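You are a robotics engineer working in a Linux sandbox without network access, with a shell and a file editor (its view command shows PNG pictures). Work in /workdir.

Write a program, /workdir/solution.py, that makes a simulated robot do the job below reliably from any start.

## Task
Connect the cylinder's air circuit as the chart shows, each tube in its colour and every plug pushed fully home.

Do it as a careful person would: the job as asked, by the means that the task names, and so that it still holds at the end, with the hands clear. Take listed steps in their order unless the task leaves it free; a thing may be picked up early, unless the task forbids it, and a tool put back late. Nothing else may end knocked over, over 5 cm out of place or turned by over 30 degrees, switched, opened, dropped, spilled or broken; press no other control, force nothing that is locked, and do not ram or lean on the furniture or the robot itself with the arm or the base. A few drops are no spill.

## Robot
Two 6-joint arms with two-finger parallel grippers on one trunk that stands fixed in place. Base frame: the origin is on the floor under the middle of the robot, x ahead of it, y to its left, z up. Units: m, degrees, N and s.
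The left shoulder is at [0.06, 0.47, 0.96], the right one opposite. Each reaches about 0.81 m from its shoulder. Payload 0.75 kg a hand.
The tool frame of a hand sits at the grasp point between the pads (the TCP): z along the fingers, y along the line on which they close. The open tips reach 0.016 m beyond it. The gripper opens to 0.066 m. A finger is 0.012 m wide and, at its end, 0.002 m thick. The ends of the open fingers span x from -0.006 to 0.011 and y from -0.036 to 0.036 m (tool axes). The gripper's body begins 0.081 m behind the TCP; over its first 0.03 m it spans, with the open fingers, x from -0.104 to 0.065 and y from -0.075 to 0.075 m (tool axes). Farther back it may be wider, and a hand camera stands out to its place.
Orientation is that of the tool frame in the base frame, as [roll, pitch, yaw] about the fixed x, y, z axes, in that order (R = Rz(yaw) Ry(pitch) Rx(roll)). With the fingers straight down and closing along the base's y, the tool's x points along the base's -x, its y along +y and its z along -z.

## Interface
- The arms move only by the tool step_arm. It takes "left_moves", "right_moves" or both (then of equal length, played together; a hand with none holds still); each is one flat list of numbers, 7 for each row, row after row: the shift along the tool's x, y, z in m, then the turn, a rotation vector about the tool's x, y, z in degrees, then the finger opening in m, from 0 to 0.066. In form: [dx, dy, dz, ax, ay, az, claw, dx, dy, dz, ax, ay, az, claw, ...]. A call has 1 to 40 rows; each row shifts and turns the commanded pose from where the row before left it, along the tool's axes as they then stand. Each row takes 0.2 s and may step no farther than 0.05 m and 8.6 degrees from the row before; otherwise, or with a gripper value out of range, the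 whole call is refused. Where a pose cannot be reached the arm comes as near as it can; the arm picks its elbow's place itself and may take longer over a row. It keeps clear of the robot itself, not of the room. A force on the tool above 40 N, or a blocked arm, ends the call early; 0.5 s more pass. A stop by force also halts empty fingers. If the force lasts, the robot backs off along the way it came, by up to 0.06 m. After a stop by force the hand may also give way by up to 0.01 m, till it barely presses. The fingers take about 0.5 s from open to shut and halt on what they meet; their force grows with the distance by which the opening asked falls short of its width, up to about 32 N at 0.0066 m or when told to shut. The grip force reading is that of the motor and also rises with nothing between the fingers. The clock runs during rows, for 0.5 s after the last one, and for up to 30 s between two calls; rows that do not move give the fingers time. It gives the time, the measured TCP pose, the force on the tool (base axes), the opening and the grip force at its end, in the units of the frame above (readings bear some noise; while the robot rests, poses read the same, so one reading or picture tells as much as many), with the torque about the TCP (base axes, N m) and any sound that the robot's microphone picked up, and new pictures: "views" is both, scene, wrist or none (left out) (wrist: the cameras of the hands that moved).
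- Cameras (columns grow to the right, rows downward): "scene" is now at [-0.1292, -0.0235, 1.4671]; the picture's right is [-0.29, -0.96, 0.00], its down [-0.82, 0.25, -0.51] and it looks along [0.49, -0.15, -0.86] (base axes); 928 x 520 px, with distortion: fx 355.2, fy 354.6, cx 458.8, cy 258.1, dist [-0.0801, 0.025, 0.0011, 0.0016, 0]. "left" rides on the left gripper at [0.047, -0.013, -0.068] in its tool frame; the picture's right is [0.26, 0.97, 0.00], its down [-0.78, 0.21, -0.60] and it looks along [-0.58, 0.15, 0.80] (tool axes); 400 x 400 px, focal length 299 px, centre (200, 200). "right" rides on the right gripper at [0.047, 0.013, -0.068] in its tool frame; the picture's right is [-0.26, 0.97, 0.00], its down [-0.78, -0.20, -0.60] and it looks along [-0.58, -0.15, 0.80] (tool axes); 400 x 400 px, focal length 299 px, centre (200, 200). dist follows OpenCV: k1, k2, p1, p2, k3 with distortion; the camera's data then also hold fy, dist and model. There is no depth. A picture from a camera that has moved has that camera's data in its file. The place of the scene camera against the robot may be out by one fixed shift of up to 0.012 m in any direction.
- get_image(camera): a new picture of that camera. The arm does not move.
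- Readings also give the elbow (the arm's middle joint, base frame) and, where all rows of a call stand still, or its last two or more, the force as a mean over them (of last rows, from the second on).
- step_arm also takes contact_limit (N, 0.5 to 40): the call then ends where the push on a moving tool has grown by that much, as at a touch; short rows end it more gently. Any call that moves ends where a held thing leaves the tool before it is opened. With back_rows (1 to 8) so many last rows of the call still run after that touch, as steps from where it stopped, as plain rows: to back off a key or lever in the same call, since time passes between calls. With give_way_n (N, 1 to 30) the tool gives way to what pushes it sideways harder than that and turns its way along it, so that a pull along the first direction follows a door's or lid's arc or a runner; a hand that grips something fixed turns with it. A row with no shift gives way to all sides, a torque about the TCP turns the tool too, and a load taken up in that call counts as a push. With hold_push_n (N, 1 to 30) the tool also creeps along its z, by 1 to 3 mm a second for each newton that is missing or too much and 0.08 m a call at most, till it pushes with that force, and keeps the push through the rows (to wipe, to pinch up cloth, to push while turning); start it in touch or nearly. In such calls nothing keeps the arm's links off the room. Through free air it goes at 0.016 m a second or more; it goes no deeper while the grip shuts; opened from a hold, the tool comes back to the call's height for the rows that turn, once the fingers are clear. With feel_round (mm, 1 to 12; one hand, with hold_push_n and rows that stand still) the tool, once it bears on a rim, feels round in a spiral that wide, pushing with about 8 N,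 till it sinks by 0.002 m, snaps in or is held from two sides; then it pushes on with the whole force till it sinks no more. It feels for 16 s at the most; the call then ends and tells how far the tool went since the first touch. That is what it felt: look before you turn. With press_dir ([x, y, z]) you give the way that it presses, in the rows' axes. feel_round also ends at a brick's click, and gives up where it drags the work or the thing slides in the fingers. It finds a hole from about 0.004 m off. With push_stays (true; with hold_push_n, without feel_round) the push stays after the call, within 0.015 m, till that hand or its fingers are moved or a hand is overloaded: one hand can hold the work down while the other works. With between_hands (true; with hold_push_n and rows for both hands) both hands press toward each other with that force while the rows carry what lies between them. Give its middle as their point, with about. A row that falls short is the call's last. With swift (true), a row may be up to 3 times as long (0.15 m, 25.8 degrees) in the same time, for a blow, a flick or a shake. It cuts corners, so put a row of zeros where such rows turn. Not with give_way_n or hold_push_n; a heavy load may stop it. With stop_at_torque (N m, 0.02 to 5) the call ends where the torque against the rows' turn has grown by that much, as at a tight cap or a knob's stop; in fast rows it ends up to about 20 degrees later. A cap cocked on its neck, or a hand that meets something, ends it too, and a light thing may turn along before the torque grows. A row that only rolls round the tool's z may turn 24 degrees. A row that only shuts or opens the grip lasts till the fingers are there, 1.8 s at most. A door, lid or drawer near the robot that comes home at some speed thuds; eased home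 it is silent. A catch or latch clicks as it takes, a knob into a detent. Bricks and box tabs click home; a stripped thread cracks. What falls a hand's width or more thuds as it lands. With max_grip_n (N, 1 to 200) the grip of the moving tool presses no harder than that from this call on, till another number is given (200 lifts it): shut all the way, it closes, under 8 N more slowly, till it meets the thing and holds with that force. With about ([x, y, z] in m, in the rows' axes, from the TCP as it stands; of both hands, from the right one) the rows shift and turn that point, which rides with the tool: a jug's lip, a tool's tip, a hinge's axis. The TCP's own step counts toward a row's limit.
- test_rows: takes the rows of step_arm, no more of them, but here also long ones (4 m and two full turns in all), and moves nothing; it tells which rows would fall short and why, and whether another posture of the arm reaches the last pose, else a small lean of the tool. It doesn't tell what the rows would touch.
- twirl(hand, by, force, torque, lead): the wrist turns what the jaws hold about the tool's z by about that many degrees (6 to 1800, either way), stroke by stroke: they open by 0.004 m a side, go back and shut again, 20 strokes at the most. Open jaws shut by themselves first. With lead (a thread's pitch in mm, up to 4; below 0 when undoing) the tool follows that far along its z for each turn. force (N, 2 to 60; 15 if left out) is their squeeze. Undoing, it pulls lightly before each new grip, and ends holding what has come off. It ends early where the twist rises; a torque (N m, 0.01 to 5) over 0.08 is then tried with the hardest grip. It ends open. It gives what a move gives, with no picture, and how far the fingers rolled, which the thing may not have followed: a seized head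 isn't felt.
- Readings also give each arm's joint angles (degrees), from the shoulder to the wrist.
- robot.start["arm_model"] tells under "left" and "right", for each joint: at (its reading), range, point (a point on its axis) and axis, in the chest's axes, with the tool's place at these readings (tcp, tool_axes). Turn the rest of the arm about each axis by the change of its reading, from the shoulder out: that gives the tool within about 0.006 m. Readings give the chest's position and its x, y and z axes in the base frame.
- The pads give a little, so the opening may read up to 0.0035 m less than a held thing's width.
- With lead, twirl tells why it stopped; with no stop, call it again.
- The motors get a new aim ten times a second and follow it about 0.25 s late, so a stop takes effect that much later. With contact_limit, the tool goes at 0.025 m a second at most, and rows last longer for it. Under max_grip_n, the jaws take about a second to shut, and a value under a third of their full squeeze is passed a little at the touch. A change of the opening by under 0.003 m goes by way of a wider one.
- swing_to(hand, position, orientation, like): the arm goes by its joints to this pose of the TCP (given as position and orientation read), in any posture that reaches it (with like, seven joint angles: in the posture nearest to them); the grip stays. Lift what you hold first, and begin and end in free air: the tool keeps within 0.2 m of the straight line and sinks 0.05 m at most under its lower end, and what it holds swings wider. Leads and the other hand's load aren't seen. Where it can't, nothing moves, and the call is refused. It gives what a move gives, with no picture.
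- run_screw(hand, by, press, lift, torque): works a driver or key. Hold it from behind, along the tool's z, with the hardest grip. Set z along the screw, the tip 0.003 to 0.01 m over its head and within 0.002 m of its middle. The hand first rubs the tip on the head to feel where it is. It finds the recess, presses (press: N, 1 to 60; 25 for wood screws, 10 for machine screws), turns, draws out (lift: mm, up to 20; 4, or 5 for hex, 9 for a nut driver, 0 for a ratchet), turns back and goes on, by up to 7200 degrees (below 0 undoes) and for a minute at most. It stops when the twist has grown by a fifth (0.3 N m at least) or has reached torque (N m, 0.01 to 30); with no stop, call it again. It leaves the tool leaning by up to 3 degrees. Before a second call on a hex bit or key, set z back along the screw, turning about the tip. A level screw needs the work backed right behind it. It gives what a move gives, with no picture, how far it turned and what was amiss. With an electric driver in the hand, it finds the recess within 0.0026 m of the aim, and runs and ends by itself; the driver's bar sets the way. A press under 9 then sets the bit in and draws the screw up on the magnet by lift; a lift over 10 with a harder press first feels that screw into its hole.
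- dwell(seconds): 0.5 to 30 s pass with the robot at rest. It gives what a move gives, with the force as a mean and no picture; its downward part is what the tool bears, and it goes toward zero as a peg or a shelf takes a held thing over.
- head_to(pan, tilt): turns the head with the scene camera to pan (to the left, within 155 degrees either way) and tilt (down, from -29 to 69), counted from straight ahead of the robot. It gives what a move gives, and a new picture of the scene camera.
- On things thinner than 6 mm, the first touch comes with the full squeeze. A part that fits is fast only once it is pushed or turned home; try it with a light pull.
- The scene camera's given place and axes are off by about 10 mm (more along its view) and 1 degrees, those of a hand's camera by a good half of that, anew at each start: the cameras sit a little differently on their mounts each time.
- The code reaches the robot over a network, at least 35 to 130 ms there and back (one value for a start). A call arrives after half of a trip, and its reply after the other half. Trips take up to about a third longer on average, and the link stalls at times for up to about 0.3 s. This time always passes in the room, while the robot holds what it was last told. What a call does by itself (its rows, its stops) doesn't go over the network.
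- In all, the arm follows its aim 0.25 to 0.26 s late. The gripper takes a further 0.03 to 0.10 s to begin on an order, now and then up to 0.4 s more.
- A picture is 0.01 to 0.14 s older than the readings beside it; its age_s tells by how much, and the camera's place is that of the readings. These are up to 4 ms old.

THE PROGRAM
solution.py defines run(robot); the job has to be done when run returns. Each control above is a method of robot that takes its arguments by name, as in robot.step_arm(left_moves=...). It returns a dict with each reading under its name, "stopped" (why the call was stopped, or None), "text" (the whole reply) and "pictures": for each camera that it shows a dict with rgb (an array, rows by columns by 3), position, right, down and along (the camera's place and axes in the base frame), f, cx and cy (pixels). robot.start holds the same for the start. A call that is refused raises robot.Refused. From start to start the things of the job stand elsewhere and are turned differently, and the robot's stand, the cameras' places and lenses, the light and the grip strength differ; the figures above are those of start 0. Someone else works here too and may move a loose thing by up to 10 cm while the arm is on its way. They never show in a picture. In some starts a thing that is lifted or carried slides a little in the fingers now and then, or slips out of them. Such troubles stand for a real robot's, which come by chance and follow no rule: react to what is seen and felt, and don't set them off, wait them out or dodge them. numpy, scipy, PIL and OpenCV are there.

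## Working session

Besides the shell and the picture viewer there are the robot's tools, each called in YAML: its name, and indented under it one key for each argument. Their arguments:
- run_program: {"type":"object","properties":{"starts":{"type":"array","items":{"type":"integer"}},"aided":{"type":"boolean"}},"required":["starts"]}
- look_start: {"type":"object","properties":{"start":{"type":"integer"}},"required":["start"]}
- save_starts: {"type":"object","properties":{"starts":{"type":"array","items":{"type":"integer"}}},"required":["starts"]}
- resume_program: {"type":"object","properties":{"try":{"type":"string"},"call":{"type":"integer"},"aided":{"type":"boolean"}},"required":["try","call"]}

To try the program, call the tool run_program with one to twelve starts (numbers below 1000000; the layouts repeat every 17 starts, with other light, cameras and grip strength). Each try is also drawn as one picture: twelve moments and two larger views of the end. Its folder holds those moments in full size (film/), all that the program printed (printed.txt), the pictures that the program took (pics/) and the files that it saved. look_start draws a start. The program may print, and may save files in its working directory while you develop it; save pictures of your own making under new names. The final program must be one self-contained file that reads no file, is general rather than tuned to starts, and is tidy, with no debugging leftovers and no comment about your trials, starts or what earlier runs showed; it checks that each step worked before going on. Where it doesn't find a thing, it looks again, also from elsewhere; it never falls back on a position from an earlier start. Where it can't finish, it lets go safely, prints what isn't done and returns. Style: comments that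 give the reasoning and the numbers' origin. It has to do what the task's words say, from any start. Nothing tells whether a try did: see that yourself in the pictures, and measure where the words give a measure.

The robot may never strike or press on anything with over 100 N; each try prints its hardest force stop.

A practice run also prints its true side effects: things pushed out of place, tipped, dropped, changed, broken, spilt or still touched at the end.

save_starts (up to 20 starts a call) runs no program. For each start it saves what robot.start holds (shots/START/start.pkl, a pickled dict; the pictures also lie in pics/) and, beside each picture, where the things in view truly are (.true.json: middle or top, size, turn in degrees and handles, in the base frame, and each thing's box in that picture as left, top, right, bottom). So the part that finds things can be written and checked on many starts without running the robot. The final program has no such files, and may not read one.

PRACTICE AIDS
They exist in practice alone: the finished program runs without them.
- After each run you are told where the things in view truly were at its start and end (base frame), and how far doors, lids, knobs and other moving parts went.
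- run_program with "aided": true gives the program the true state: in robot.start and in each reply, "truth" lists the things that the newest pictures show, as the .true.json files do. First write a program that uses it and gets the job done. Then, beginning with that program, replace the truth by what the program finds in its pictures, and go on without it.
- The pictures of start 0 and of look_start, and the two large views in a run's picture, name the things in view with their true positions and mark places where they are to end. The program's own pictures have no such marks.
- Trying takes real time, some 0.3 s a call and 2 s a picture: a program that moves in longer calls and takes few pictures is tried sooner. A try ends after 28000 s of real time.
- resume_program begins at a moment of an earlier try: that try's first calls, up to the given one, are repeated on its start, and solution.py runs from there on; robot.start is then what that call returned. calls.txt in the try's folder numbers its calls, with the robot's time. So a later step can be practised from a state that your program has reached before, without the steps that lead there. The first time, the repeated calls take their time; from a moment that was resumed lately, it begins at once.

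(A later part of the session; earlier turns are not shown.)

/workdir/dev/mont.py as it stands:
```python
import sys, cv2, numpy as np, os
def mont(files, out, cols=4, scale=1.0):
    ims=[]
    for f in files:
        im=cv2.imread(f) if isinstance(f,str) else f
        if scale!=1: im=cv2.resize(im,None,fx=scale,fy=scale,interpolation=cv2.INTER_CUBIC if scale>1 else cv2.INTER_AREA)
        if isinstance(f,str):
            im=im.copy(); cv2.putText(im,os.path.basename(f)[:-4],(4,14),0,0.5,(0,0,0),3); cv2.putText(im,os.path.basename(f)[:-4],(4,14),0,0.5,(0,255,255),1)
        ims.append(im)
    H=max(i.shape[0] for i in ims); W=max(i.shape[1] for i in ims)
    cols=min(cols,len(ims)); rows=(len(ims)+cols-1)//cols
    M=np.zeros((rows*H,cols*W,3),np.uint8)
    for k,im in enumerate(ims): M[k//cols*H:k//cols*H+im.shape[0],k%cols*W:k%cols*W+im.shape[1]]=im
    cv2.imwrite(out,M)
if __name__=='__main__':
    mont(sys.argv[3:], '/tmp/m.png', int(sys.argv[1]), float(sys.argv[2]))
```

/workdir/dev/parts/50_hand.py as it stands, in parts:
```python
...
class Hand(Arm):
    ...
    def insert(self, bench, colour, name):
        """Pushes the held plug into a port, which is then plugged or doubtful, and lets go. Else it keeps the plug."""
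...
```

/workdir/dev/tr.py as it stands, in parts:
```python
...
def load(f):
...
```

View /tmp/m1.png

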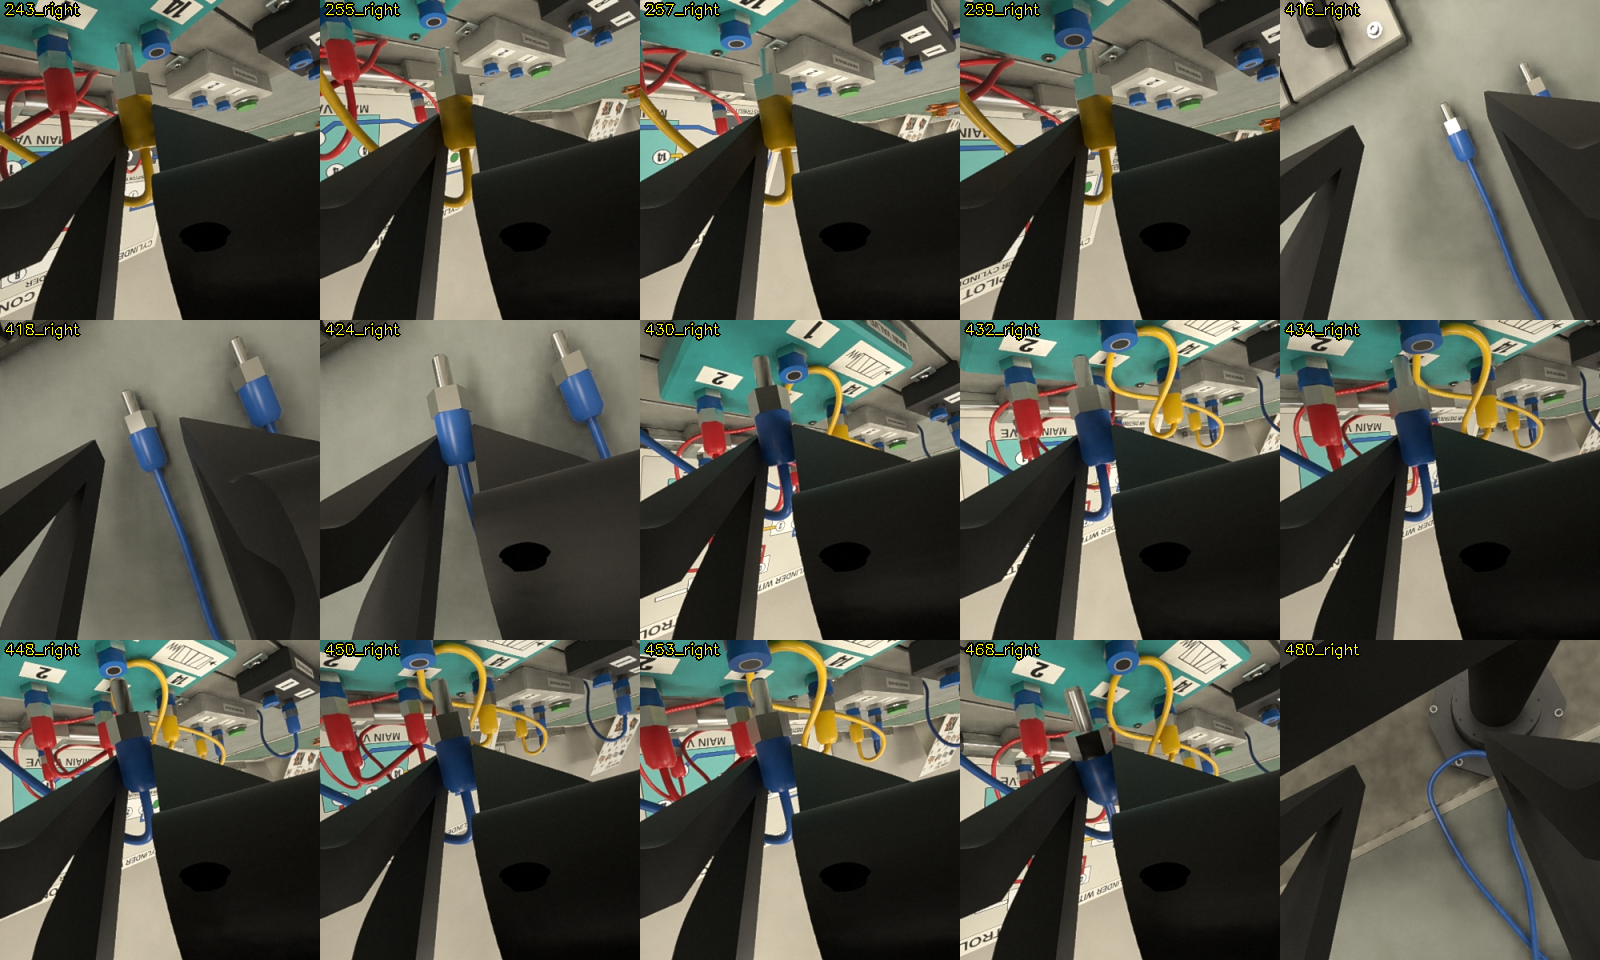

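View /tmp/m2.png

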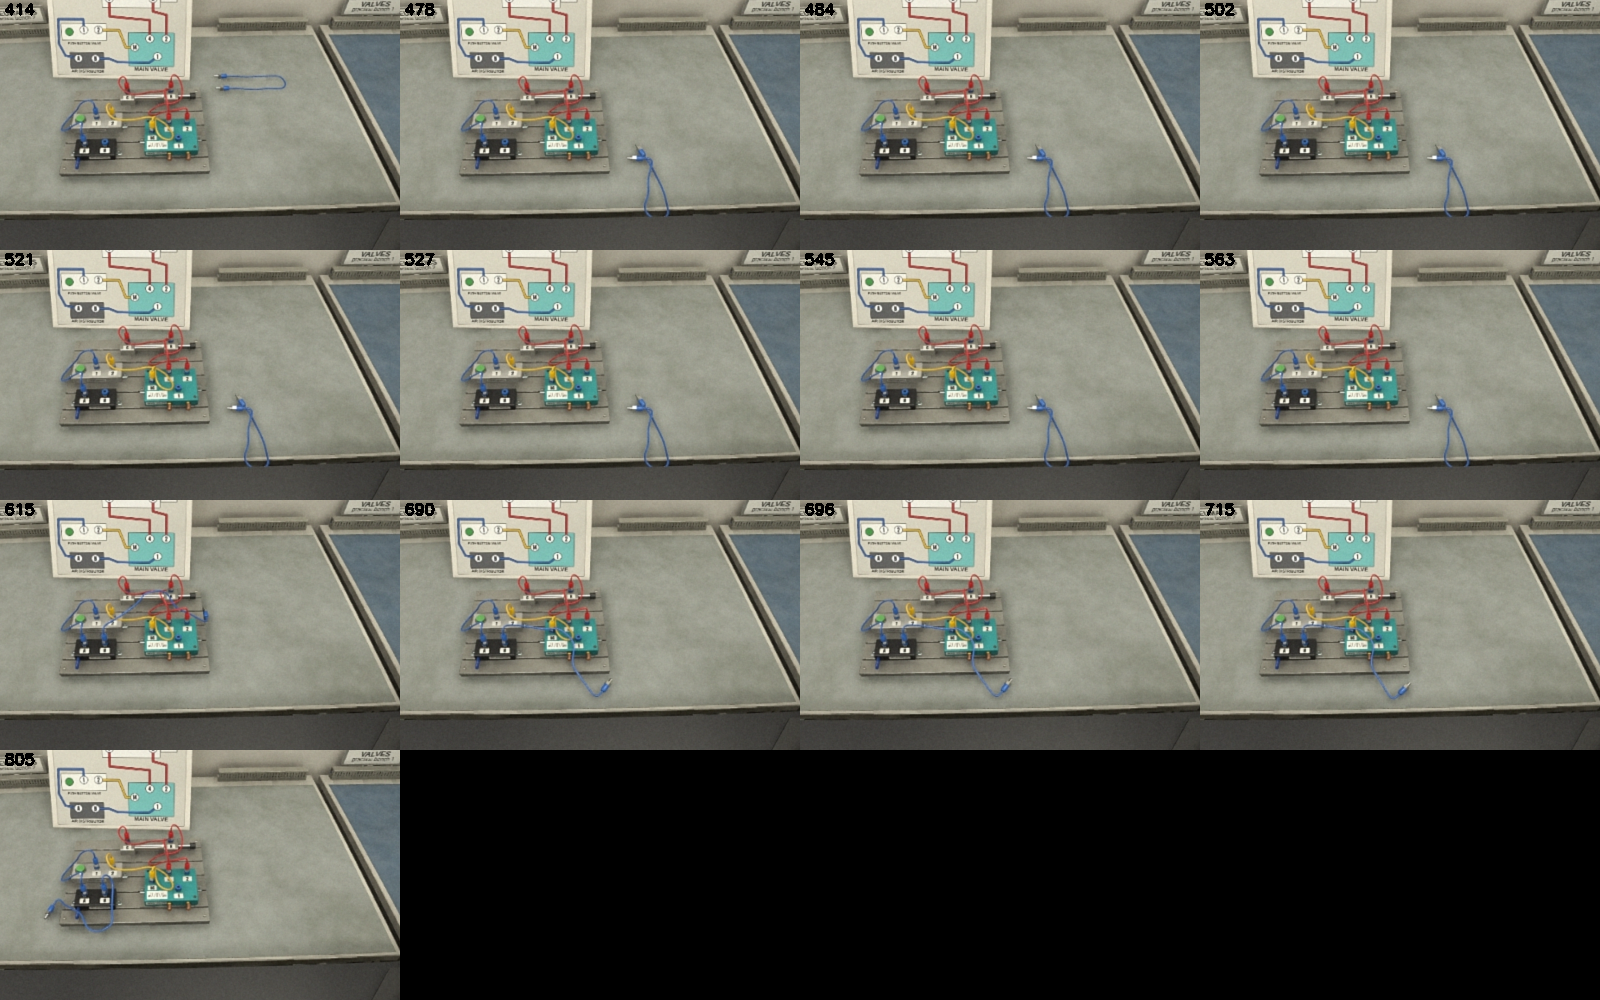

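```bash
cd /workdir; cp solution.py /tmp/final_034.py; cp solution.py dev/final_034.py; cat > solution.py <<'E'
def run(robot):
    r = robot.get_image(camera="scene")
    for t in r.get("truth", []):
        if "plug" in str(t.get("name", t)):
            print(t)
E
python3 - <<'E'
import json,glob
for n in ['276_scene','414_scene','478_scene','615_scene','690_scene','715_scene','805_scene']:
    d=json.load(open('runs/034_start140/pics/%s.json'%n)); print(n,{k:v for k,v in d.items() if k in('t','time','age_s')}, list(d)[:14] if n=='276_scene' else '')
E
grep -n get_image runs/034_start140/calls.txt | head -3; awk '{print $4}' runs/034_start140/calls.txt | sort | uniq -c; cat dev/exp/mech.py | head -60
```

```text
276_scene {'age_s': 0.098} ['position', 'right', 'down', 'along', 'f', 'cx', 'cy', 'fy', 'dist', 'model', 'age_s']
414_scene {'age_s': 0.102} 
478_scene {'age_s': 0.094} 
615_scene {'age_s': 0.117} 
690_scene {'age_s': 0.12} 
715_scene {'age_s': 0.089} 
805_scene {'age_s': 0.109} 
7:7 9.1 s get_image
9:9 10.9 s get_image
12:12 16.0 s get_image
     10 dwell
    155 get_image
      1 head_to
    582 step_arm
     40 swing_to
REL=dict(M14=(0,0),M1=(-26,-64),M4=(26,-42),M2=(26,-88),C=(140,69),R=(140,-51),P2=(50,102),P1=(50,144),B=(-35,114),A=(-35,164))
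def run(robot):
    robot=Spy(robot)
    m14=np.array([*M14S[start_no()%17],0.791]); P={k:m14+np.array([*v,0])/1000 for k,v in REL.items()}
    L,R=Arm(robot,'left'),Arm(robot,'right'); sg={'left':1,'right':-1}
    def park(A):
        A.travel(np.array([*A.place[:2],max(A.place[2],1.0)]),A.axes,step=0.04) if A.place[2]<0.97 and inverse(A.hand,np.array([*A.place[:2],1.0]),A.axes) is not None else None
        A.travel(np.array([0.3,0.5*sg[A.hand],1.1]),leaning(-30*sg[A.hand],10),step=0.045)
    def scene(col):
        r=robot.get_image(camera='scene'); print('  scene',robot.n,plugs(r,col)); return r
    def theta(A,p):
        d=np.linalg.norm((p-SHOULDER[A.hand])[:2]); return float(np.clip(50+(d-0.73)*400,50,62))
    def pick(A,col,t,az,th):
        c=np.array(t['centre']); a=t['yaw']+90
        if abs((a-az+180)%360-180)>90: a+=180
        print('pick',A.hand,col,c,a,t['tilt'])
        tip=heading(a); T=leaning(a+180,th-90); g=c-0.008*tip-0.009*T[:,2]; g[2]=c[2]+0.0075
        A.opening=0.03
        A.travel(g+[0,0,0.14],T,step=0.04); A.travel(g+[0,0,0.015],T); A.settle(g+[0,0,0.012],0.001)
        robot.get_image(camera=A.hand)
        A.follow([A.nearby(g)],push=-1*UP)
        A.opening=0; A.send([A.aim]); print('  gap',A.gap,mm(A.place-g))
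        A.travel(A.place+[0,0,0.05],T)
        r=robot.get_image(camera=A.hand); print('  held',near(r,col+' tube plug',A.place),A.gap)
        return T
    def lay(A,col,T0,T,land,d,length,endz):
        A.travel(np.array([*(A.place[:2]*0.6+SHOULDER[A.hand][:2]*0.4),1.12]) if np.linalg.norm((A.place-SHOULDER[A.hand])[:2])>0.55 else np.array([*A.place[:2],1.12]),T0)
        off=unit((land-SHOULDER[A.hand])*[1,1,0])*0.05
        for i in range(2):
            p=land-off; p[2]=1.12
            A.travel(p,T); robot.dwell(seconds=1.0)
            r=scene(col); c=[t for t in r['truth'] if t['name']==col+' tube plug' and 0.77<t['centre'][2]<0.9 and np.linalg.norm((t['centre']-A.place)[:2])<0.15]
            if not c: break
            off=np.array(c[0]['centre'])-A.place; off[2]=0
        p=land-off; p[2]=1.06; A.travel(p,T)
        p=land+d*0.18; p[2]=0.97; A.travel(p,T)
        p=land+d*length; p[2]=endz; A.travel(p,T)
        scene(col)
    def insert(A,col,name,th,high=0.1):
        port=P[name]; TI=leaning(bearing(port-SHOULDER[A.hand]),th+2)
        A.travel(port+[0,0,high],TI); A.travel(port+[0,0,0.045],TI)
        def cen():
            r=robot.get_image(camera=A.hand); t=near(r,col+' tube plug',A.place); return np.array(t['centre']),t['tilt'],t['yaw']
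        off=[]
        for i in range(3):
            c,ti,ya=cen(); off.append(c-A.place)
            A.settle(port+[0,0,0.024+0.003*(2-i)]-np.mean(off,0))
        off=np.mean(off,0); goal=port-off
        def st(tag):
            c,ti,ya=cen(); print('  ',name,tag,'t',A.reply['t'],'read',mm(A.place+off-port),'true',mm(c-port),ti,A.force); return c
        st('hover')
        A.follow([A.nearby(goal+[0,0,0.018])],push=-1*UP)
        if (A.place+off-port)[2]>0.016:
            d=A.command[1].T@-UP
            A.read(robot.step_arm(**{A.hand+'_moves':[0,0,0,0,0,0,0]*5},hold_push_n=5,feel_round=4,press_dir=[float(x) for x in d])); A.command,A.aim=(A.place,A.axes),A.joints
        st('feel')
        base=A.place.copy(); base[2]=goal[2]+0.0077
        for F in (5,10,15,20):
            A.follow([A.nearby(base)],push=-F*UP)
            print('     F',F,mm(A.place+off-port),A.force)
```

```bash
cd /workdir; python3 - <<'E'
import glob,os
calls=[l.split() for l in open('runs/034_start140/calls.txt')]
g=[c for c in calls if c[3] in('get_image','head_to')]
p=sorted(os.path.basename(f) for f in glob.glob('runs/034_start140/pics/*.png'))[3:]
print(len(g),len(p))
print(' '.join('%s=%s(%s)'%(b[:-4],a[0],a[1]) for a,b in zip(g,p) if 'scene' in b or int(b[:3])>700))
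E
```

```text
156 156
006_scene=5(7.3) 039_scene=34(50.5) 114_scene=94(175.5) 147_scene=123(222.8) 194_scene=165(310.6) 227_scene=196(362.7) 276_scene=242(469.4) 344_scene=307(579.0) 379_scene=340(646.2) 414_scene=374(696.3) 478_scene=435(844.4) 484_scene=441(863.1) 502_scene=459(907.6) 521_scene=477(956.4) 527_scene=483(973.8) 545_scene=501(1019.7) 563_scene=519(1068.2) 615_scene=570(1181.5) 690_scene=644(1269.9) 696_scene=650(1286.8) 709_left=663(1307.8) 715_scene=669(1318.2) 717_left=671(1324.4) 719_left=673(1325.9) 724_right=678(1333.6) 726_right=680(1335.1) 732_left=686(1358.6) 734_left=688(1359.5) 805_scene=758(1419.0) 807_left=760(1426.6) 809_left=762(1429.9) 814_left=767(1434.9) 816_left=769(1439.5) 818_left=771(1441.5) 820_left=773(1443.6)
```

resume_program:
  try: "034_start140"
  call: 374
  aided: true

```text
start 140: the program ran to its end; ended at 696 s after 1 calls; force stops 1, the hardest at 40 N; side effects: none; picture: runs/035_start140/film.png
truly, at the start (base frame, m): blue air tube middle [0.35, 0.413, 0.743]; blue tube plug middle [0.284, 0.323, 0.746], turned -23.0 degrees; blue tube plug middle [0.332, 0.303, 0.746], turned -23.0 degrees; blue air tube middle [0.639, -0.286, 0.743]; blue tube plug middle [0.614, -0.177, 0.746], turned -1.0 degrees; blue tube plug middle [0.666, -0.177, 0.746], turned -1.0 degrees; yellow air tube middle [0.49, -0.309, 0.743]; yellow tube plug middle [0.431, -0.214, 0.746], turned 18.0 degrees; yellow tube plug middle [0.48, -0.197, 0.746], turned 18.0 degrees; red air tube middle [0.547, 0.444, 0.743]; red tube plug middle [0.536, 0.332, 0.746], turned 8.0 degrees; red tube plug middle [0.588, 0.34, 0.746], turned 8.0 degrees; red air tube middle [0.469, 0.426, 0.743]; red tube plug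 middle [0.429, 0.321, 0.746], turned -7.0 degrees; red tube plug middle [0.481, 0.314, 0.746], turned -7.0 degrees; circuit chart middle [0.765, 0.12, 0.873], turned -94.0 degrees
truly, at the end (base frame, m): blue air tube middle [0.467, 0.22, 0.797]; blue tube plug middle [0.481, 0.17, 0.799], turned -180.0 degrees; blue tube plug middle [0.395, 0.19, 0.799], turned -128.0 degrees; blue air tube middle [0.639, -0.286, 0.743]; blue tube plug middle [0.614, -0.177, 0.746], turned -1.0 degrees; blue tube plug middle [0.666, -0.177, 0.746], turned -1.0 degrees; yellow air tube middle [0.448, 0.046, 0.801]; yellow tube plug middle [0.431, 0.026, 0.801], turned 73.0 degrees; yellow tube plug middle [0.481, 0.128, 0.799], turned 83.0 degrees; red air tube middle [0.518, -0.018, 0.797]; red tube plug middle [0.571, -0.025, 0.799], turned 66.0 degrees; red tube plug middle [0.457, -0.062, 0.799], turned -118.0 degrees; red air tube middle [0.541, 0.031, 0.814]; red tube plug middle [0.571, 0.095, 0.799], turned -168.0 degrees; red tube plug middle [0.457, -0.016, 0.799], turned 165.0 degrees
{'name': 'blue tube plug', 'centre': [0.481, 0.17, 0.799], 'size': [0.015, 0.013, 0.039], 'yaw': -180.0, 'tilt': 1, 'foot_top_z': [0.779, 0.819]}
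{'name': 'blue tube plug', 'centre': [0.395, 0.19, 0.799], 'size': [0.015, 0.013, 0.039], 'yaw': -128.0, 'tilt': 2, 'foot_top_z': [0.779, 0.819]}
{'name': 'blue tube plug', 'centre': [0.614, -0.177, 0.746], 'size': [0.015, 0.013, 0.039], 'yaw': -1.0, 'tilt': 90, 'foot_top_z': [0.737, 0.756]}
{'name': 'blue tube plug', 'centre': [0.666, -0.177, 0.746], 'size': [0.015, 0.013, 0.039], 'yaw': -1.0, 'tilt': 90, 'foot_top_z': [0.737, 0.756]}
{'name': 'yellow tube plug', 'centre': [0.431, 0.026, 0.801], 'size': [0.015, 0.013, 0.039], 'yaw': 73.0, 'tilt': 2, 'foot_top_z': [0.781, 0.82]}
{'name': 'yellow tube plug', 'centre': [0.481, 0.128, 0.799], 'size': [0.015, 0.013, 0.039], 'yaw': 83.0, 'tilt': 2, 'foot_top_z': [0.779, 0.819]}
{'name': 'red tube plug', 'centre': [0.571, -0.025, 0.799], 'size': [0.015, 0.013, 0.039], 'yaw': 66.0, 'tilt': 1, 'foot_top_z': [0.779, 0.819]}
{'name': 'red tube plug', 'centre': [0.457, -0.062, 0.799], 'size': [0.015, 0.013, 0.039], 'yaw': -118.0, 'tilt': 1, 'foot_top_z': [0.779, 0.818]}
{'name': 'red tube plug', 'centre': [0.571, 0.095, 0.799], 'size': [0.015, 0.013, 0.039], 'yaw': -168.0, 'tilt': 1, 'foot_top_z': [0.779, 0.818]}
{'name': 'red tube plug', 'centre': [0.457, -0.016, 0.799], 'size': [0.015, 0.013, 0.039], 'yaw': 165.0, 'tilt': 1, 'foot_top_z': [0.779, 0.818]}
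```

resume_program:
  try: "034_start140"
  call: 570
  aided: true

```text
start 140: the program ran to its end; ended at 1182 s after 1 calls; force stops 0; side effects: none; picture: runs/036_start140/film.png
truly, at the start (base frame, m): blue air tube middle [0.35, 0.413, 0.743]; blue tube plug middle [0.284, 0.323, 0.746], turned -23.0 degrees; blue tube plug middle [0.332, 0.303, 0.746], turned -23.0 degrees; blue air tube middle [0.639, -0.286, 0.743]; blue tube plug middle [0.614, -0.177, 0.746], turned -1.0 degrees; blue tube plug middle [0.666, -0.177, 0.746], turned -1.0 degrees; yellow air tube middle [0.49, -0.309, 0.743]; yellow tube plug middle [0.431, -0.214, 0.746], turned 18.0 degrees; yellow tube plug middle [0.48, -0.197, 0.746], turned 18.0 degrees; red air tube middle [0.547, 0.444, 0.743]; red tube plug middle [0.536, 0.332, 0.746], turned 8.0 degrees; red tube plug middle [0.588, 0.34, 0.746], turned 8.0 degrees; red air tube middle [0.469, 0.426, 0.743]; red tube plug middle [0.429, 0.321, 0.746], turned -7.0 degrees; red tube plug middle [0.481, 0.314, 0.746], turned -7.0 degrees; circuit chart middle [0.765, 0.12, 0.873], turned -94.0 degrees
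truly, at the end (base frame, m): blue air tube middle [0.467, 0.22, 0.797]; blue tube plug middle [0.481, 0.17, 0.799], turned -180.0 degrees; blue tube plug middle [0.395, 0.19, 0.799], turned -128.0 degrees; blue air tube middle [0.472, 0.015, 0.816]; blue tube plug middle [0.52, -0.117, 0.748], turned 101.0 degrees; blue tube plug middle [0.396, 0.14, 0.799], turned 77.0 degrees; yellow air tube middle [0.448, 0.046, 0.801]; yellow tube plug middle [0.431, 0.026, 0.801], turned 73.0 degrees; yellow tube plug middle [0.481, 0.128, 0.799], turned 83.0 degrees; red air tube middle [0.518, -0.018, 0.797]; red tube plug middle [0.571, -0.025, 0.799], turned 66.0 degrees; red tube plug middle [0.457, -0.062, 0.799], turned -118.0 degrees; red air tube middle [0.542, 0.036, 0.811]; red tube plug middle [0.571, 0.095, 0.799], turned -168.0 degrees; red tube plug middle [0.457, -0.016, 0.799], turned 165.0 degrees
{'name': 'blue tube plug', 'centre': [0.481, 0.17, 0.799], 'size': [0.015, 0.013, 0.039], 'yaw': -180.0, 'tilt': 1, 'foot_top_z': [0.779, 0.819]}
{'name': 'blue tube plug', 'centre': [0.395, 0.19, 0.799], 'size': [0.015, 0.013, 0.039], 'yaw': -128.0, 'tilt': 2, 'foot_top_z': [0.779, 0.819]}
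{'name': 'blue tube plug', 'centre': [0.52, -0.117, 0.748], 'size': [0.015, 0.013, 0.039], 'yaw': 101.0, 'tilt': 80, 'foot_top_z': [0.735, 0.761]}
{'name': 'blue tube plug', 'centre': [0.396, 0.14, 0.799], 'size': [0.015, 0.013, 0.039], 'yaw': 77.0, 'tilt': 2, 'foot_top_z': [0.779, 0.819]}
{'name': 'yellow tube plug', 'centre': [0.431, 0.026, 0.801], 'size': [0.015, 0.013, 0.039], 'yaw': 73.0, 'tilt': 2, 'foot_top_z': [0.781, 0.82]}
{'name': 'yellow tube plug', 'centre': [0.481, 0.128, 0.799], 'size': [0.015, 0.013, 0.039], 'yaw': 83.0, 'tilt': 2, 'foot_top_z': [0.779, 0.819]}
{'name': 'red tube plug', 'centre': [0.571, -0.025, 0.799], 'size': [0.015, 0.013, 0.039], 'yaw': 66.0, 'tilt': 1, 'foot_top_z': [0.779, 0.819]}
{'name': 'red tube plug', 'centre': [0.457, -0.062, 0.799], 'size': [0.015, 0.013, 0.039], 'yaw': -118.0, 'tilt': 1, 'foot_top_z': [0.779, 0.818]}
{'name': 'red tube plug', 'centre': [0.571, 0.095, 0.799], 'size': [0.015, 0.013, 0.039], 'yaw': -168.0, 'tilt': 1, 'foot_top_z': [0.779, 0.818]}
{'name': 'red tube plug', 'centre': [0.457, -0.016, 0.799], 'size': [0.015, 0.013, 0.039], 'yaw': 165.0, 'tilt': 1, 'foot_top_z': [0.779, 0.818]}
```

resume_program:
  try: "034_start140"
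  call: 669
  aided: true

```text
start 140: the program ran to its end; ended at 1318 s after 1 calls; force stops 0; side effects: none; picture: runs/037_start140/film.png
truly, at the start (base frame, m): blue air tube middle [0.35, 0.413, 0.743]; blue tube plug middle [0.284, 0.323, 0.746], turned -23.0 degrees; blue tube plug middle [0.332, 0.303, 0.746], turned -23.0 degrees; blue air tube middle [0.639, -0.286, 0.743]; blue tube plug middle [0.614, -0.177, 0.746], turned -1.0 degrees; blue tube plug middle [0.666, -0.177, 0.746], turned -1.0 degrees; yellow air tube middle [0.49, -0.309, 0.743]; yellow tube plug middle [0.431, -0.214, 0.746], turned 18.0 degrees; yellow tube plug middle [0.48, -0.197, 0.746], turned 18.0 degrees; red air tube middle [0.547, 0.444, 0.743]; red tube plug middle [0.536, 0.332, 0.746], turned 8.0 degrees; red tube plug middle [0.588, 0.34, 0.746], turned 8.0 degrees; red air tube middle [0.469, 0.426, 0.743]; red tube plug middle [0.429, 0.321, 0.746], turned -7.0 degrees; red tube plug middle [0.481, 0.314, 0.746], turned -7.0 degrees; circuit chart middle [0.765, 0.12, 0.873], turned -94.0 degrees
truly, at the end (base frame, m): blue air tube middle [0.467, 0.22, 0.797]; blue tube plug middle [0.481, 0.17, 0.799], turned -180.0 degrees; blue tube plug middle [0.395, 0.19, 0.799], turned -128.0 degrees; blue air tube middle [0.37, 0.019, 0.791]; blue tube plug middle [0.29, -0.094, 0.747], turned 46.0 degrees; blue tube plug middle [0.396, 0.14, 0.799], turned 77.0 degrees; yellow air tube middle [0.448, 0.046, 0.801]; yellow tube plug middle [0.431, 0.026, 0.801], turned 73.0 degrees; yellow tube plug middle [0.481, 0.128, 0.799], turned 83.0 degrees; red air tube middle [0.518, -0.018, 0.797]; red tube plug middle [0.571, -0.025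, 0.799], turned 66.0 degrees; red tube plug middle [0.457, -0.062, 0.799], turned -118.0 degrees; red air tube middle [0.542, 0.033, 0.813]; red tube plug middle [0.571, 0.095, 0.799], turned -168.0 degrees; red tube plug middle [0.457, -0.016, 0.799], turned 165.0 degrees
{'name': 'blue tube plug', 'centre': [0.481, 0.17, 0.799], 'size': [0.015, 0.013, 0.039], 'yaw': -180.0, 'tilt': 1, 'foot_top_z': [0.779, 0.819]}
{'name': 'blue tube plug', 'centre': [0.395, 0.19, 0.799], 'size': [0.015, 0.013, 0.039], 'yaw': -128.0, 'tilt': 2, 'foot_top_z': [0.779, 0.819]}
{'name': 'blue tube plug', 'centre': [0.29, -0.094, 0.747], 'size': [0.015, 0.013, 0.039], 'yaw': 46.0, 'tilt': 90, 'foot_top_z': [0.737, 0.756]}
{'name': 'blue tube plug', 'centre': [0.396, 0.14, 0.799], 'size': [0.015, 0.013, 0.039], 'yaw': 77.0, 'tilt': 1, 'foot_top_z': [0.78, 0.819]}
{'name': 'yellow tube plug', 'centre': [0.431, 0.026, 0.801], 'size': [0.015, 0.013, 0.039], 'yaw': 73.0, 'tilt': 2, 'foot_top_z': [0.781, 0.82]}
{'name': 'yellow tube plug', 'centre': [0.481, 0.128, 0.799], 'size': [0.015, 0.013, 0.039], 'yaw': 83.0, 'tilt': 2, 'foot_top_z': [0.779, 0.819]}
{'name': 'red tube plug', 'centre': [0.571, -0.025, 0.799], 'size': [0.015, 0.013, 0.039], 'yaw': 66.0, 'tilt': 1, 'foot_top_z': [0.779, 0.819]}
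{'name': 'red tube plug', 'centre': [0.457, -0.062, 0.799], 'size': [0.015, 0.013, 0.039], 'yaw': -118.0, 'tilt': 1, 'foot_top_z': [0.779, 0.818]}
{'name': 'red tube plug', 'centre': [0.571, 0.095, 0.799], 'size': [0.015, 0.013, 0.039], 'yaw': -168.0, 'tilt': 1, 'foot_top_z': [0.779, 0.818]}
{'name': 'red tube plug', 'centre': [0.457, -0.016, 0.799], 'size': [0.015, 0.013, 0.039], 'yaw': 165.0, 'tilt': 1, 'foot_top_z': [0.779, 0.818]}
```

```bash
cd /workdir; sed -n 218,310p runs/034_start140/calls.txt | awk '{printf "%s:%s:%s ", $1,$2,$4}'; echo; cat > solution.py <<'E'
def run(robot):
    print(robot.start["text"][:1500])
    r = robot.get_image(camera="scene")
    for t in r.get("truth", []):
        if "yellow tube plug" in str(t.get("name", t)):
            print(t)
E
```

```text
218:424.7:step_arm 219:428.3:step_arm 220:429.1:step_arm 221:431.2:step_arm 222:431.2:get_image 223:432.9:step_arm 224:433.0:get_image 225:434.6:step_arm 226:434.7:get_image 227:436.4:step_arm 228:437.2:step_arm 229:437.9:step_arm 230:438.7:step_arm 231:439.5:step_arm 232:440.4:step_arm 233:457.8:step_arm 234:458.6:step_arm 235:459.4:step_arm 236:460.1:step_arm 237:461.1:step_arm 238:462.9:step_arm 239:467.6:step_arm 240:468.4:swing_to 241:469.3:step_arm 242:469.4:get_image 243:476.7:step_arm 244:476.8:get_image 245:479.5:step_arm 246:479.6:get_image 247:481.4:step_arm 248:482.2:step_arm 249:483.0:step_arm 250:483.7:step_arm 251:484.5:step_arm 252:485.3:step_arm 253:486.1:step_arm 254:487.1:step_arm 255:487.9:step_arm 256:488.0:get_image 257:493.3:step_arm 258:493.4:get_image 259:495.6:step_arm 260:495.7:get_image 261:497.5:step_arm 262:497.6:get_image 263:499.1:step_arm 264:499.9:step_arm 265:500.7:step_arm 266:501.4:step_arm 267:502.2:step_arm 268:504.5:step_arm 269:508.1:step_arm 270:509.0:step_arm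 271:511.8:step_arm 272:511.9:get_image 273:514.1:step_arm 274:514.9:step_arm 275:515.7:step_arm 276:516.4:step_arm 277:518.2:step_arm 278:518.3:get_image 279:520.0:step_arm 280:520.1:get_image 281:521.6:step_arm 282:522.6:step_arm 283:523.5:step_arm 284:528.5:step_arm 285:532.0:step_arm 286:535.6:step_arm 287:536.4:step_arm 288:539.9:step_arm 289:540.0:get_image 290:541.8:step_arm 291:541.9:get_image 292:543.6:step_arm 293:543.7:get_image 294:545.5:step_arm 295:554.9:step_arm 296:555.8:step_arm 297:556.6:step_arm 298:560.2:step_arm 299:563.8:step_arm 300:567.4:step_arm 301:568.6:step_arm 302:569.5:step_arm 303:570.8:step_arm 304:577.1:step_arm 305:578.0:swing_to 306:578.9:step_arm 307:579.0:get_image 308:586.4:step_arm 309:586.5:get_image 310:589.7:step_arm 
```

resume_program:
  try: "034_start140"
  call: 242
  aided: true

```text
start 140: the program ran to its end; ended at 470 s after 1 calls; force stops 0; side effects: none; picture: runs/038_start140/film.png
truly, at the start (base frame, m): blue air tube middle [0.35, 0.413, 0.743]; blue tube plug middle [0.284, 0.323, 0.746], turned -23.0 degrees; blue tube plug middle [0.332, 0.303, 0.746], turned -23.0 degrees; blue air tube middle [0.639, -0.286, 0.743]; blue tube plug middle [0.614, -0.177, 0.746], turned -1.0 degrees; blue tube plug middle [0.666, -0.177, 0.746], turned -1.0 degrees; yellow air tube middle [0.49, -0.309, 0.743]; yellow tube plug middle [0.431, -0.214, 0.746], turned 18.0 degrees; yellow tube plug middle [0.48, -0.197, 0.746], turned 18.0 degrees; red air tube middle [0.547, 0.444, 0.743]; red tube plug middle [0.536, 0.332, 0.746], turned 8.0 degrees; red tube plug middle [0.588, 0.34, 0.746], turned 8.0 degrees; red air tube middle [0.469, 0.426, 0.743]; red tube plug middle [0.429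, 0.321, 0.746], turned -7.0 degrees; red tube plug middle [0.481, 0.314, 0.746], turned -7.0 degrees; circuit chart middle [0.765, 0.12, 0.873], turned -94.0 degrees
truly, at the end (base frame, m): blue air tube middle [0.35, 0.413, 0.743]; blue tube plug middle [0.284, 0.323, 0.746], turned -23.0 degrees; blue tube plug middle [0.332, 0.303, 0.746], turned -23.0 degrees; blue air tube middle [0.639, -0.286, 0.743]; blue tube plug middle [0.614, -0.177, 0.746], turned -1.0 degrees; blue tube plug middle [0.666, -0.177, 0.746], turned -1.0 degrees; yellow air tube middle [0.413, -0.086, 0.781]; yellow tube plug middle [0.431, 0.027, 0.799], turned 98.0 degrees; yellow tube plug middle [0.437, -0.258, 0.747], turned -169.0 degrees; red air tube middle [0.518, -0.02, 0.796]; red tube plug middle [0.571, -0.025, 0.799], turned 66.0 degrees; red tube plug middle [0.457, -0.062, 0.799], turned -118.0 degrees; red air tube middle [0.53, 0.029, 0.807]; red tube plug middle [0.571, 0.095, 0.799], turned -168.0 degrees; red tube plug middle [0.457, -0.016, 0.799], turned 165.0 degrees
taken
{'name': 'yellow tube plug', 'centre': [0.431, 0.027, 0.799], 'size': [0.015, 0.013, 0.039], 'yaw': 98.0, 'tilt': 2, 'foot_top_z': [0.779, 0.819]}
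{'name': 'yellow tube plug', 'centre': [0.437, -0.258, 0.747], 'size': [0.015, 0.013, 0.039], 'yaw': -169.0, 'tilt': 90, 'foot_top_z': [0.737, 0.756]}
```

```bash
cd /workdir/runs/034_start140/pics; python3 /workdir/dev/mont.py 5 0.8 278_right.png 280_right.png 290_right.png 292_right.png 295_right.png 297_right.png 307_right.png 313_right.png 315_right.png 325_right.png 327_right.png 329_right.png; cp /tmp/m.png /tmp/m1.png; python3 - <<'E'
import cv2,sys
sys.path.insert(0,'/workdir/dev')
from mont import mont
ims=[]
for n in [276,344]:
    im=cv2.imread('%03d_scene.png'%n)[180:380,330:650].copy(); cv2.putText(im,str(n),(4,14),0,0.5,(0,0,0),2); ims.append(im)
mont(ims,'/tmp/m2.png',2,2.4)
E
```

```text
(no output)
```

View /tmp/m1.png

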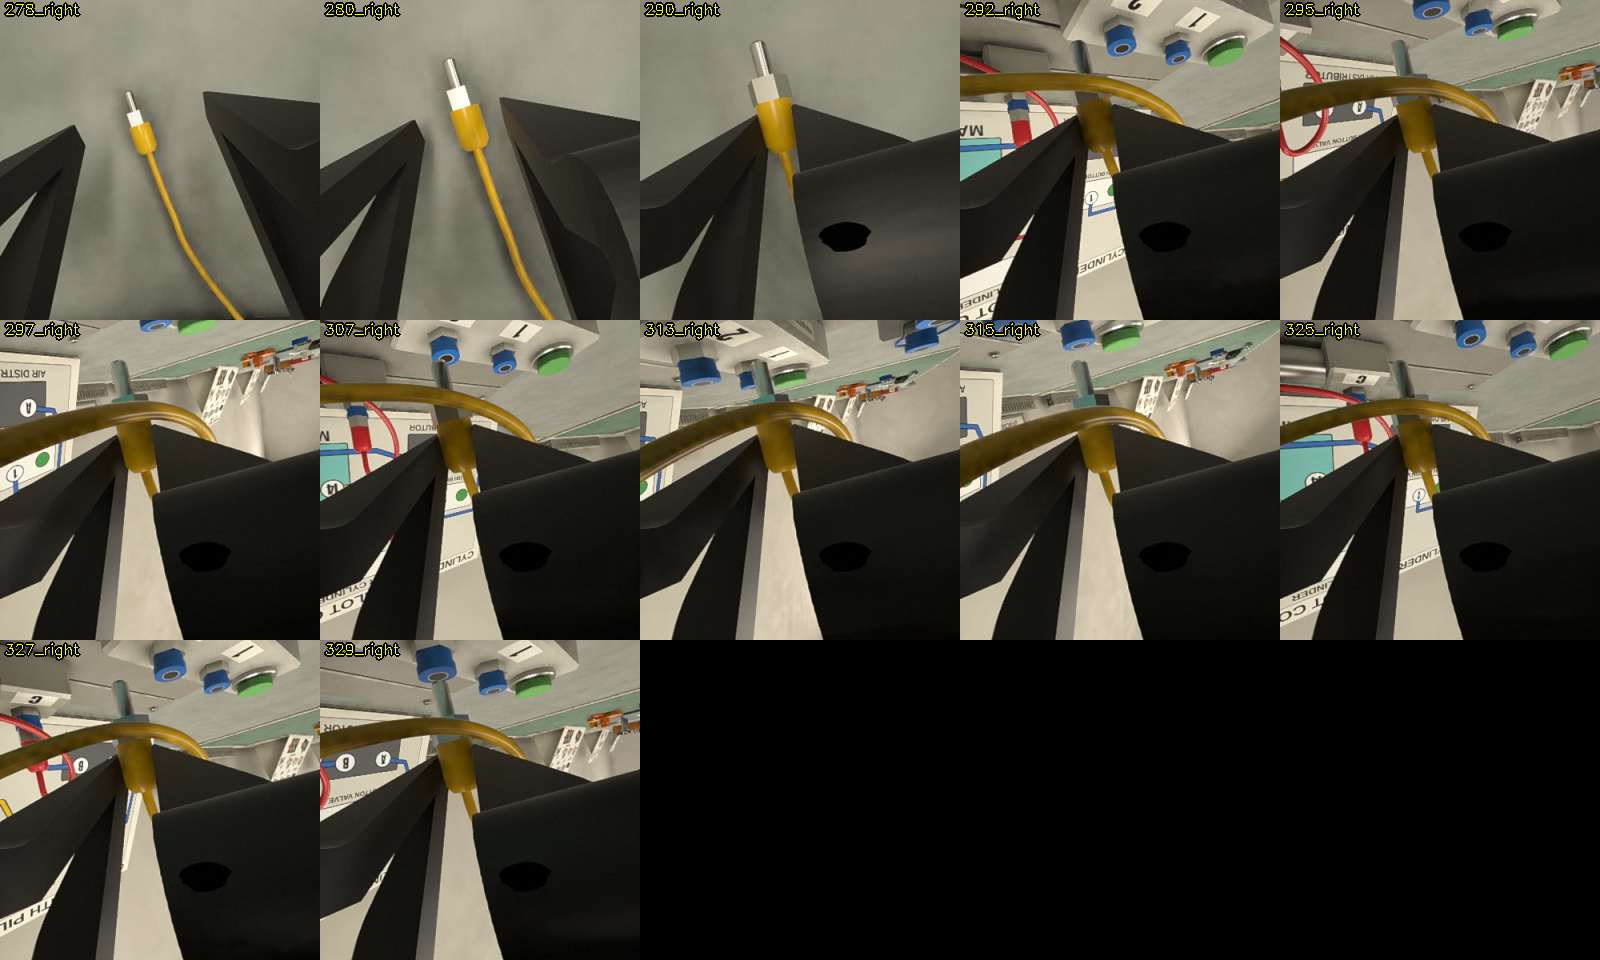

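View /tmp/m2.png

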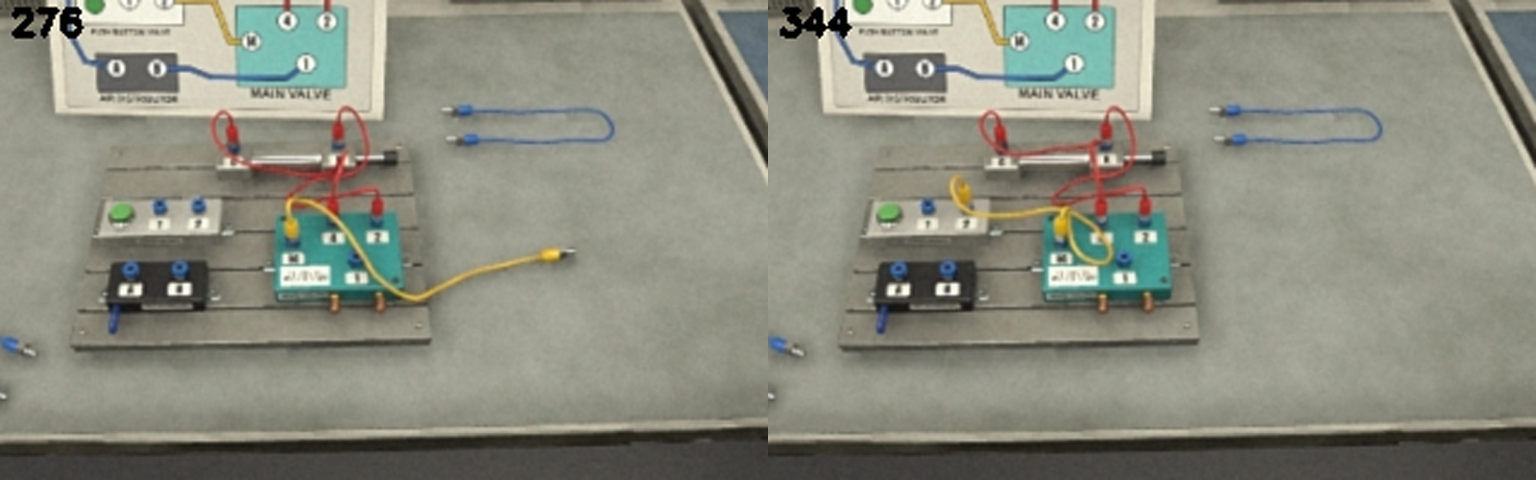

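resume_program:
  try: "034_start140"
  call: 271
  aided: true

```text
start 140: the program ran to its end; ended at 512 s after 1 calls; force stops 0; side effects: pn yellow tube2 b is still touched; pn yellow tube2 is still touched; picture: runs/039_start140/film.png
truly, at the start (base frame, m): blue air tube middle [0.35, 0.413, 0.743]; blue tube plug middle [0.284, 0.323, 0.746], turned -23.0 degrees; blue tube plug middle [0.332, 0.303, 0.746], turned -23.0 degrees; blue air tube middle [0.639, -0.286, 0.743]; blue tube plug middle [0.614, -0.177, 0.746], turned -1.0 degrees; blue tube plug middle [0.666, -0.177, 0.746], turned -1.0 degrees; yellow air tube middle [0.49, -0.309, 0.743]; yellow tube plug middle [0.431, -0.214, 0.746], turned 18.0 degrees; yellow tube plug middle [0.48, -0.197, 0.746], turned 18.0 degrees; red air tube middle [0.547, 0.444, 0.743]; red tube plug middle [0.536, 0.332, 0.746], turned 8.0 degrees; red tube plug middle [0.588, 0.34, 0.746], turned 8.0 degrees; red air tube middle [0.469, 0.426, 0.743]; red tube plug middle [0.429, 0.321, 0.746], turned -7.0 degrees; red tube plug middle [0.481, 0.314, 0.746], turned -7.0 degrees; circuit chart middle [0.765, 0.12, 0.873], turned -94.0 degrees
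truly, at the end (base frame, m): blue air tube middle [0.35, 0.413, 0.743]; blue tube plug middle [0.284, 0.323, 0.746], turned -23.0 degrees; blue tube plug middle [0.332, 0.303, 0.746], turned -23.0 degrees; blue air tube middle [0.639, -0.286, 0.743]; blue tube plug middle [0.614, -0.177, 0.746], turned -1.0 degrees; blue tube plug middle [0.666, -0.177, 0.746], turned -1.0 degrees; yellow air tube middle [0.443, 0.038, 0.833]; yellow tube plug middle [0.431, 0.026, 0.799], turned 102.0 degrees; yellow tube plug middle [0.448, 0.105, 0.838], turned 73.0 degrees; red air tube middle [0.519, -0.018, 0.796]; red tube plug middle [0.571, -0.025, 0.799], turned 66.0 degrees; red air tube middle [0.532, 0.042, 0.808]; red tube plug middle [0.571, 0.095, 0.799], turned -168.0 degrees; circuit chart middle [0.765, 0.12, 0.873], turned -94.0 degrees
t: 511.8
left_position: [0.3026, 0.4992, 1.097]
left_orientation: [-179.4, 9.3, 149.9]
left_force: [-0.4, 0.7, -0.5]
left_moment: [-0.03, -0.03, 0.03]
left_finger_gap: 0.0655
left_grip_force: 0.1
left_joint angles: [-12.4, -25.7, 0.0, 108.4, 6.7, 90.8, -42.1]
left_elbow: [-0.0151, 0.4539, 1.256]
right_position: [0.4367, 0.1113, 0.857]
right_orientation: [-171.0, 52.2, -126.6]
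right_force: [-2.7, -6.0, 1.6]
right_moment: [0.03, -0.04, 0.05]
right_finger_gap: 0.0117
right_grip_force: 21.1
right_joint angles: [61.4, 50.4, 0.0, 64.7, -48.8, 20.5, 51.9]
right_elbow: [0.1889, -0.2339, 1.1051]
right joints allow a turn about the tool's z of: [120.0, -220.0]
chest position: [-0.0001, 0.0001, 0.9598]
chest axes: [[1.0, 0.0, 0.0], [0.0, 1.0, 0.0], [0.0, 0.0, 1.0]]
head pan, tilt: [-0.1, 48.0]
{'name': 'yellow tube plug', 'centre': [0.431, 0.026, 0.799], 'size': [0.015, 0.013, 0.039], 'yaw': 102.0, 'tilt': 2, 'foot_top_z': [0.78, 0.819]}
{'name': 'yellow tube plug', 'centre': [0.448, 0.105, 0.838], 'size': [0.015, 0.013, 0.039], 'yaw': 73.0, 'tilt': 11, 'foot_top_z': [0.817, 0.859]}
```

```bash
cd /workdir; cat > solution.py <<'E'
def run(robot):
    print([l for l in robot.start["text"].split("\n") if not l.startswith(("left", "chest", "head"))][:14], robot.start["stopped"], robot.start.get("heard"))
    r = robot.get_image(camera="scene")
    for t in r.get("truth", []):
        if "yellow tube plug" in str(t.get("name", t)):
            print(t)
E
```

```text
(no output)
```

resume_program:
  try: "034_start140"
  call: 277
  aided: true

```text
start 140: the program ran to its end; ended at 518 s after 1 calls; force stops 0; side effects: pn yellow tube2 a is still touched; pn yellow tube2 b is still touched; pn yellow tube2 is still touched; picture: runs/040_start140/film.png
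truly, at the start (base frame, m): blue air tube middle [0.35, 0.413, 0.743]; blue tube plug middle [0.284, 0.323, 0.746], turned -23.0 degrees; blue tube plug middle [0.332, 0.303, 0.746], turned -23.0 degrees; blue air tube middle [0.639, -0.286, 0.743]; blue tube plug middle [0.614, -0.177, 0.746], turned -1.0 degrees; blue tube plug middle [0.666, -0.177, 0.746], turned -1.0 degrees; yellow air tube middle [0.49, -0.309, 0.743]; yellow tube plug middle [0.431, -0.214, 0.746], turned 18.0 degrees; yellow tube plug middle [0.48, -0.197, 0.746], turned 18.0 degrees; red air tube middle [0.547, 0.444, 0.743]; red tube plug middle [0.536, 0.332, 0.746], turned 8.0 degrees; red tube plug middle [0.588, 0.34, 0.746], turned 8.0 degrees; red air tube middle [0.469, 0.426, 0.743]; red tube plug middle [0.429, 0.321, 0.746], turned -7.0 degrees; red tube plug middle [0.481, 0.314, 0.746], turned -7.0 degrees; circuit chart middle [0.765, 0.12, 0.873], turned -94.0 degrees
truly, at the end (base frame, m): blue air tube middle [0.35, 0.413, 0.743]; blue tube plug middle [0.284, 0.323, 0.746], turned -23.0 degrees; blue tube plug middle [0.332, 0.303, 0.746], turned -23.0 degrees; blue air tube middle [0.639, -0.286, 0.743]; blue tube plug middle [0.614, -0.177, 0.746], turned -1.0 degrees; blue tube plug middle [0.666, -0.177, 0.746], turned -1.0 degrees; yellow air tube middle [0.446, 0.042, 0.82]; yellow tube plug middle [0.453, 0.126, 0.811], turned 106.0 degrees; red air tube middle [0.519, -0.018, 0.796]; red tube plug middle [0.571, -0.025, 0.799], turned 66.0 degrees; red air tube middle [0.532, 0.042, 0.808]; red tube plug middle [0.571, 0.095, 0.799], turned -168.0 degrees; circuit chart middle [0.765, 0.12, 0.873], turned -94.0 degrees
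['t: 518.2', 'right_position: [0.4352, 0.1239, 0.82]', 'right_orientation: [-161.2, 66.2, -82.9]', 'right_force: [-4.0, -4.6, 2.5]', 'right_moment: [-0.07, -0.03, -0.14]', 'right_finger_gap: 0.0117', 'right_grip_force: 21.1', 'right_joint angles: [51.2, 57.9, 0.0, 67.2, -67.2, -25.5, 46.6]', 'right_elbow: [0.2389, -0.2469, 1.0691]', "right joints allow a turn about the tool's z of: [130.0, -220.0]"] None None
{'name': 'yellow tube plug', 'centre': [0.453, 0.126, 0.811], 'size': [0.015, 0.013, 0.039], 'yaw': 106.0, 'tilt': 7, 'foot_top_z': [0.79, 0.831]}
```

resume_program:
  try: "034_start140"
  call: 288
  aided: true

```text
start 140: the program ran to its end; ended at 537 s after 1 calls; force stops 1, the hardest at 40 N; side effects: pn yellow tube2 b is still touched; picture: runs/041_start140/film.png
truly, at the start (base frame, m): blue air tube middle [0.35, 0.413, 0.743]; blue tube plug middle [0.284, 0.323, 0.746], turned -23.0 degrees; blue tube plug middle [0.332, 0.303, 0.746], turned -23.0 degrees; blue air tube middle [0.639, -0.286, 0.743]; blue tube plug middle [0.614, -0.177, 0.746], turned -1.0 degrees; blue tube plug middle [0.666, -0.177, 0.746], turned -1.0 degrees; yellow air tube middle [0.49, -0.309, 0.743]; yellow tube plug middle [0.431, -0.214, 0.746], turned 18.0 degrees; yellow tube plug middle [0.48, -0.197, 0.746], turned 18.0 degrees; red air tube middle [0.547, 0.444, 0.743]; red tube plug middle [0.536, 0.332, 0.746], turned 8.0 degrees; red tube plug middle [0.588, 0.34, 0.746], turned 8.0 degrees; red air tube middle [0.469, 0.426, 0.743]; red tube plug middle [0.429, 0.321, 0.746], turned -7.0 degrees; red tube plug middle [0.481, 0.314, 0.746], turned -7.0 degrees; circuit chart middle [0.765, 0.12, 0.873], turned -94.0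 degrees
truly, at the end (base frame, m): blue air tube middle [0.35, 0.413, 0.743]; blue tube plug middle [0.284, 0.323, 0.746], turned -23.0 degrees; blue tube plug middle [0.332, 0.303, 0.746], turned -23.0 degrees; yellow air tube middle [0.465, 0.019, 0.852]; yellow tube plug middle [0.431, 0.026, 0.801], turned 78.0 degrees; yellow tube plug middle [0.503, 0.08, 0.89], turned 83.0 degrees; red air tube middle [0.518, -0.017, 0.797]; red tube plug middle [0.457, -0.062, 0.799], turned -118.0 degrees; red air tube middle [0.539, 0.03, 0.816]; red tube plug middle [0.571, 0.095, 0.799], turned -168.0 degrees; red tube plug middle [0.457, -0.016, 0.799], turned 165.0 degrees; circuit chart middle [0.765, 0.12, 0.873], turned -94.0 degrees
['t: 537.0', 'right_position: [0.4851, 0.0838, 0.9041]', 'right_orientation: [-164.2, 65.0, -109.0]', 'right_force: [2.7, 4.4, -2.6]', 'right_moment: [0.08, -0.09, 0.02]', 'right_finger_gap: 0.0117', 'right_grip_force: 21.1', 'right_joint angles: [52.1, 44.8, 0.0, 74.3, -16.2, -5.3, 8.2]', 'right_elbow: [0.2159, -0.2699, 1.1311]', "right hand out of reach, approached as far as the arm can: row 8 (row 8: the arm can't take that pose from this posture; short by 0.004 m and 2.0 degrees)", "right joints allow a turn about the tool's z of: [170.0, -190.0]", 'stops so far: 1, the hardest at 40 N'] None None
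{'name': 'yellow tube plug', 'centre': [0.431, 0.026, 0.801], 'size': [0.015, 0.013, 0.039], 'yaw': 78.0, 'tilt': 2, 'foot_top_z': [0.781, 0.821]}
{'name': 'yellow tube plug', 'centre': [0.503, 0.08, 0.89], 'size': [0.015, 0.013, 0.039], 'yaw': 83.0, 'tilt': 3, 'foot_top_z': [0.87, 0.91]}
```

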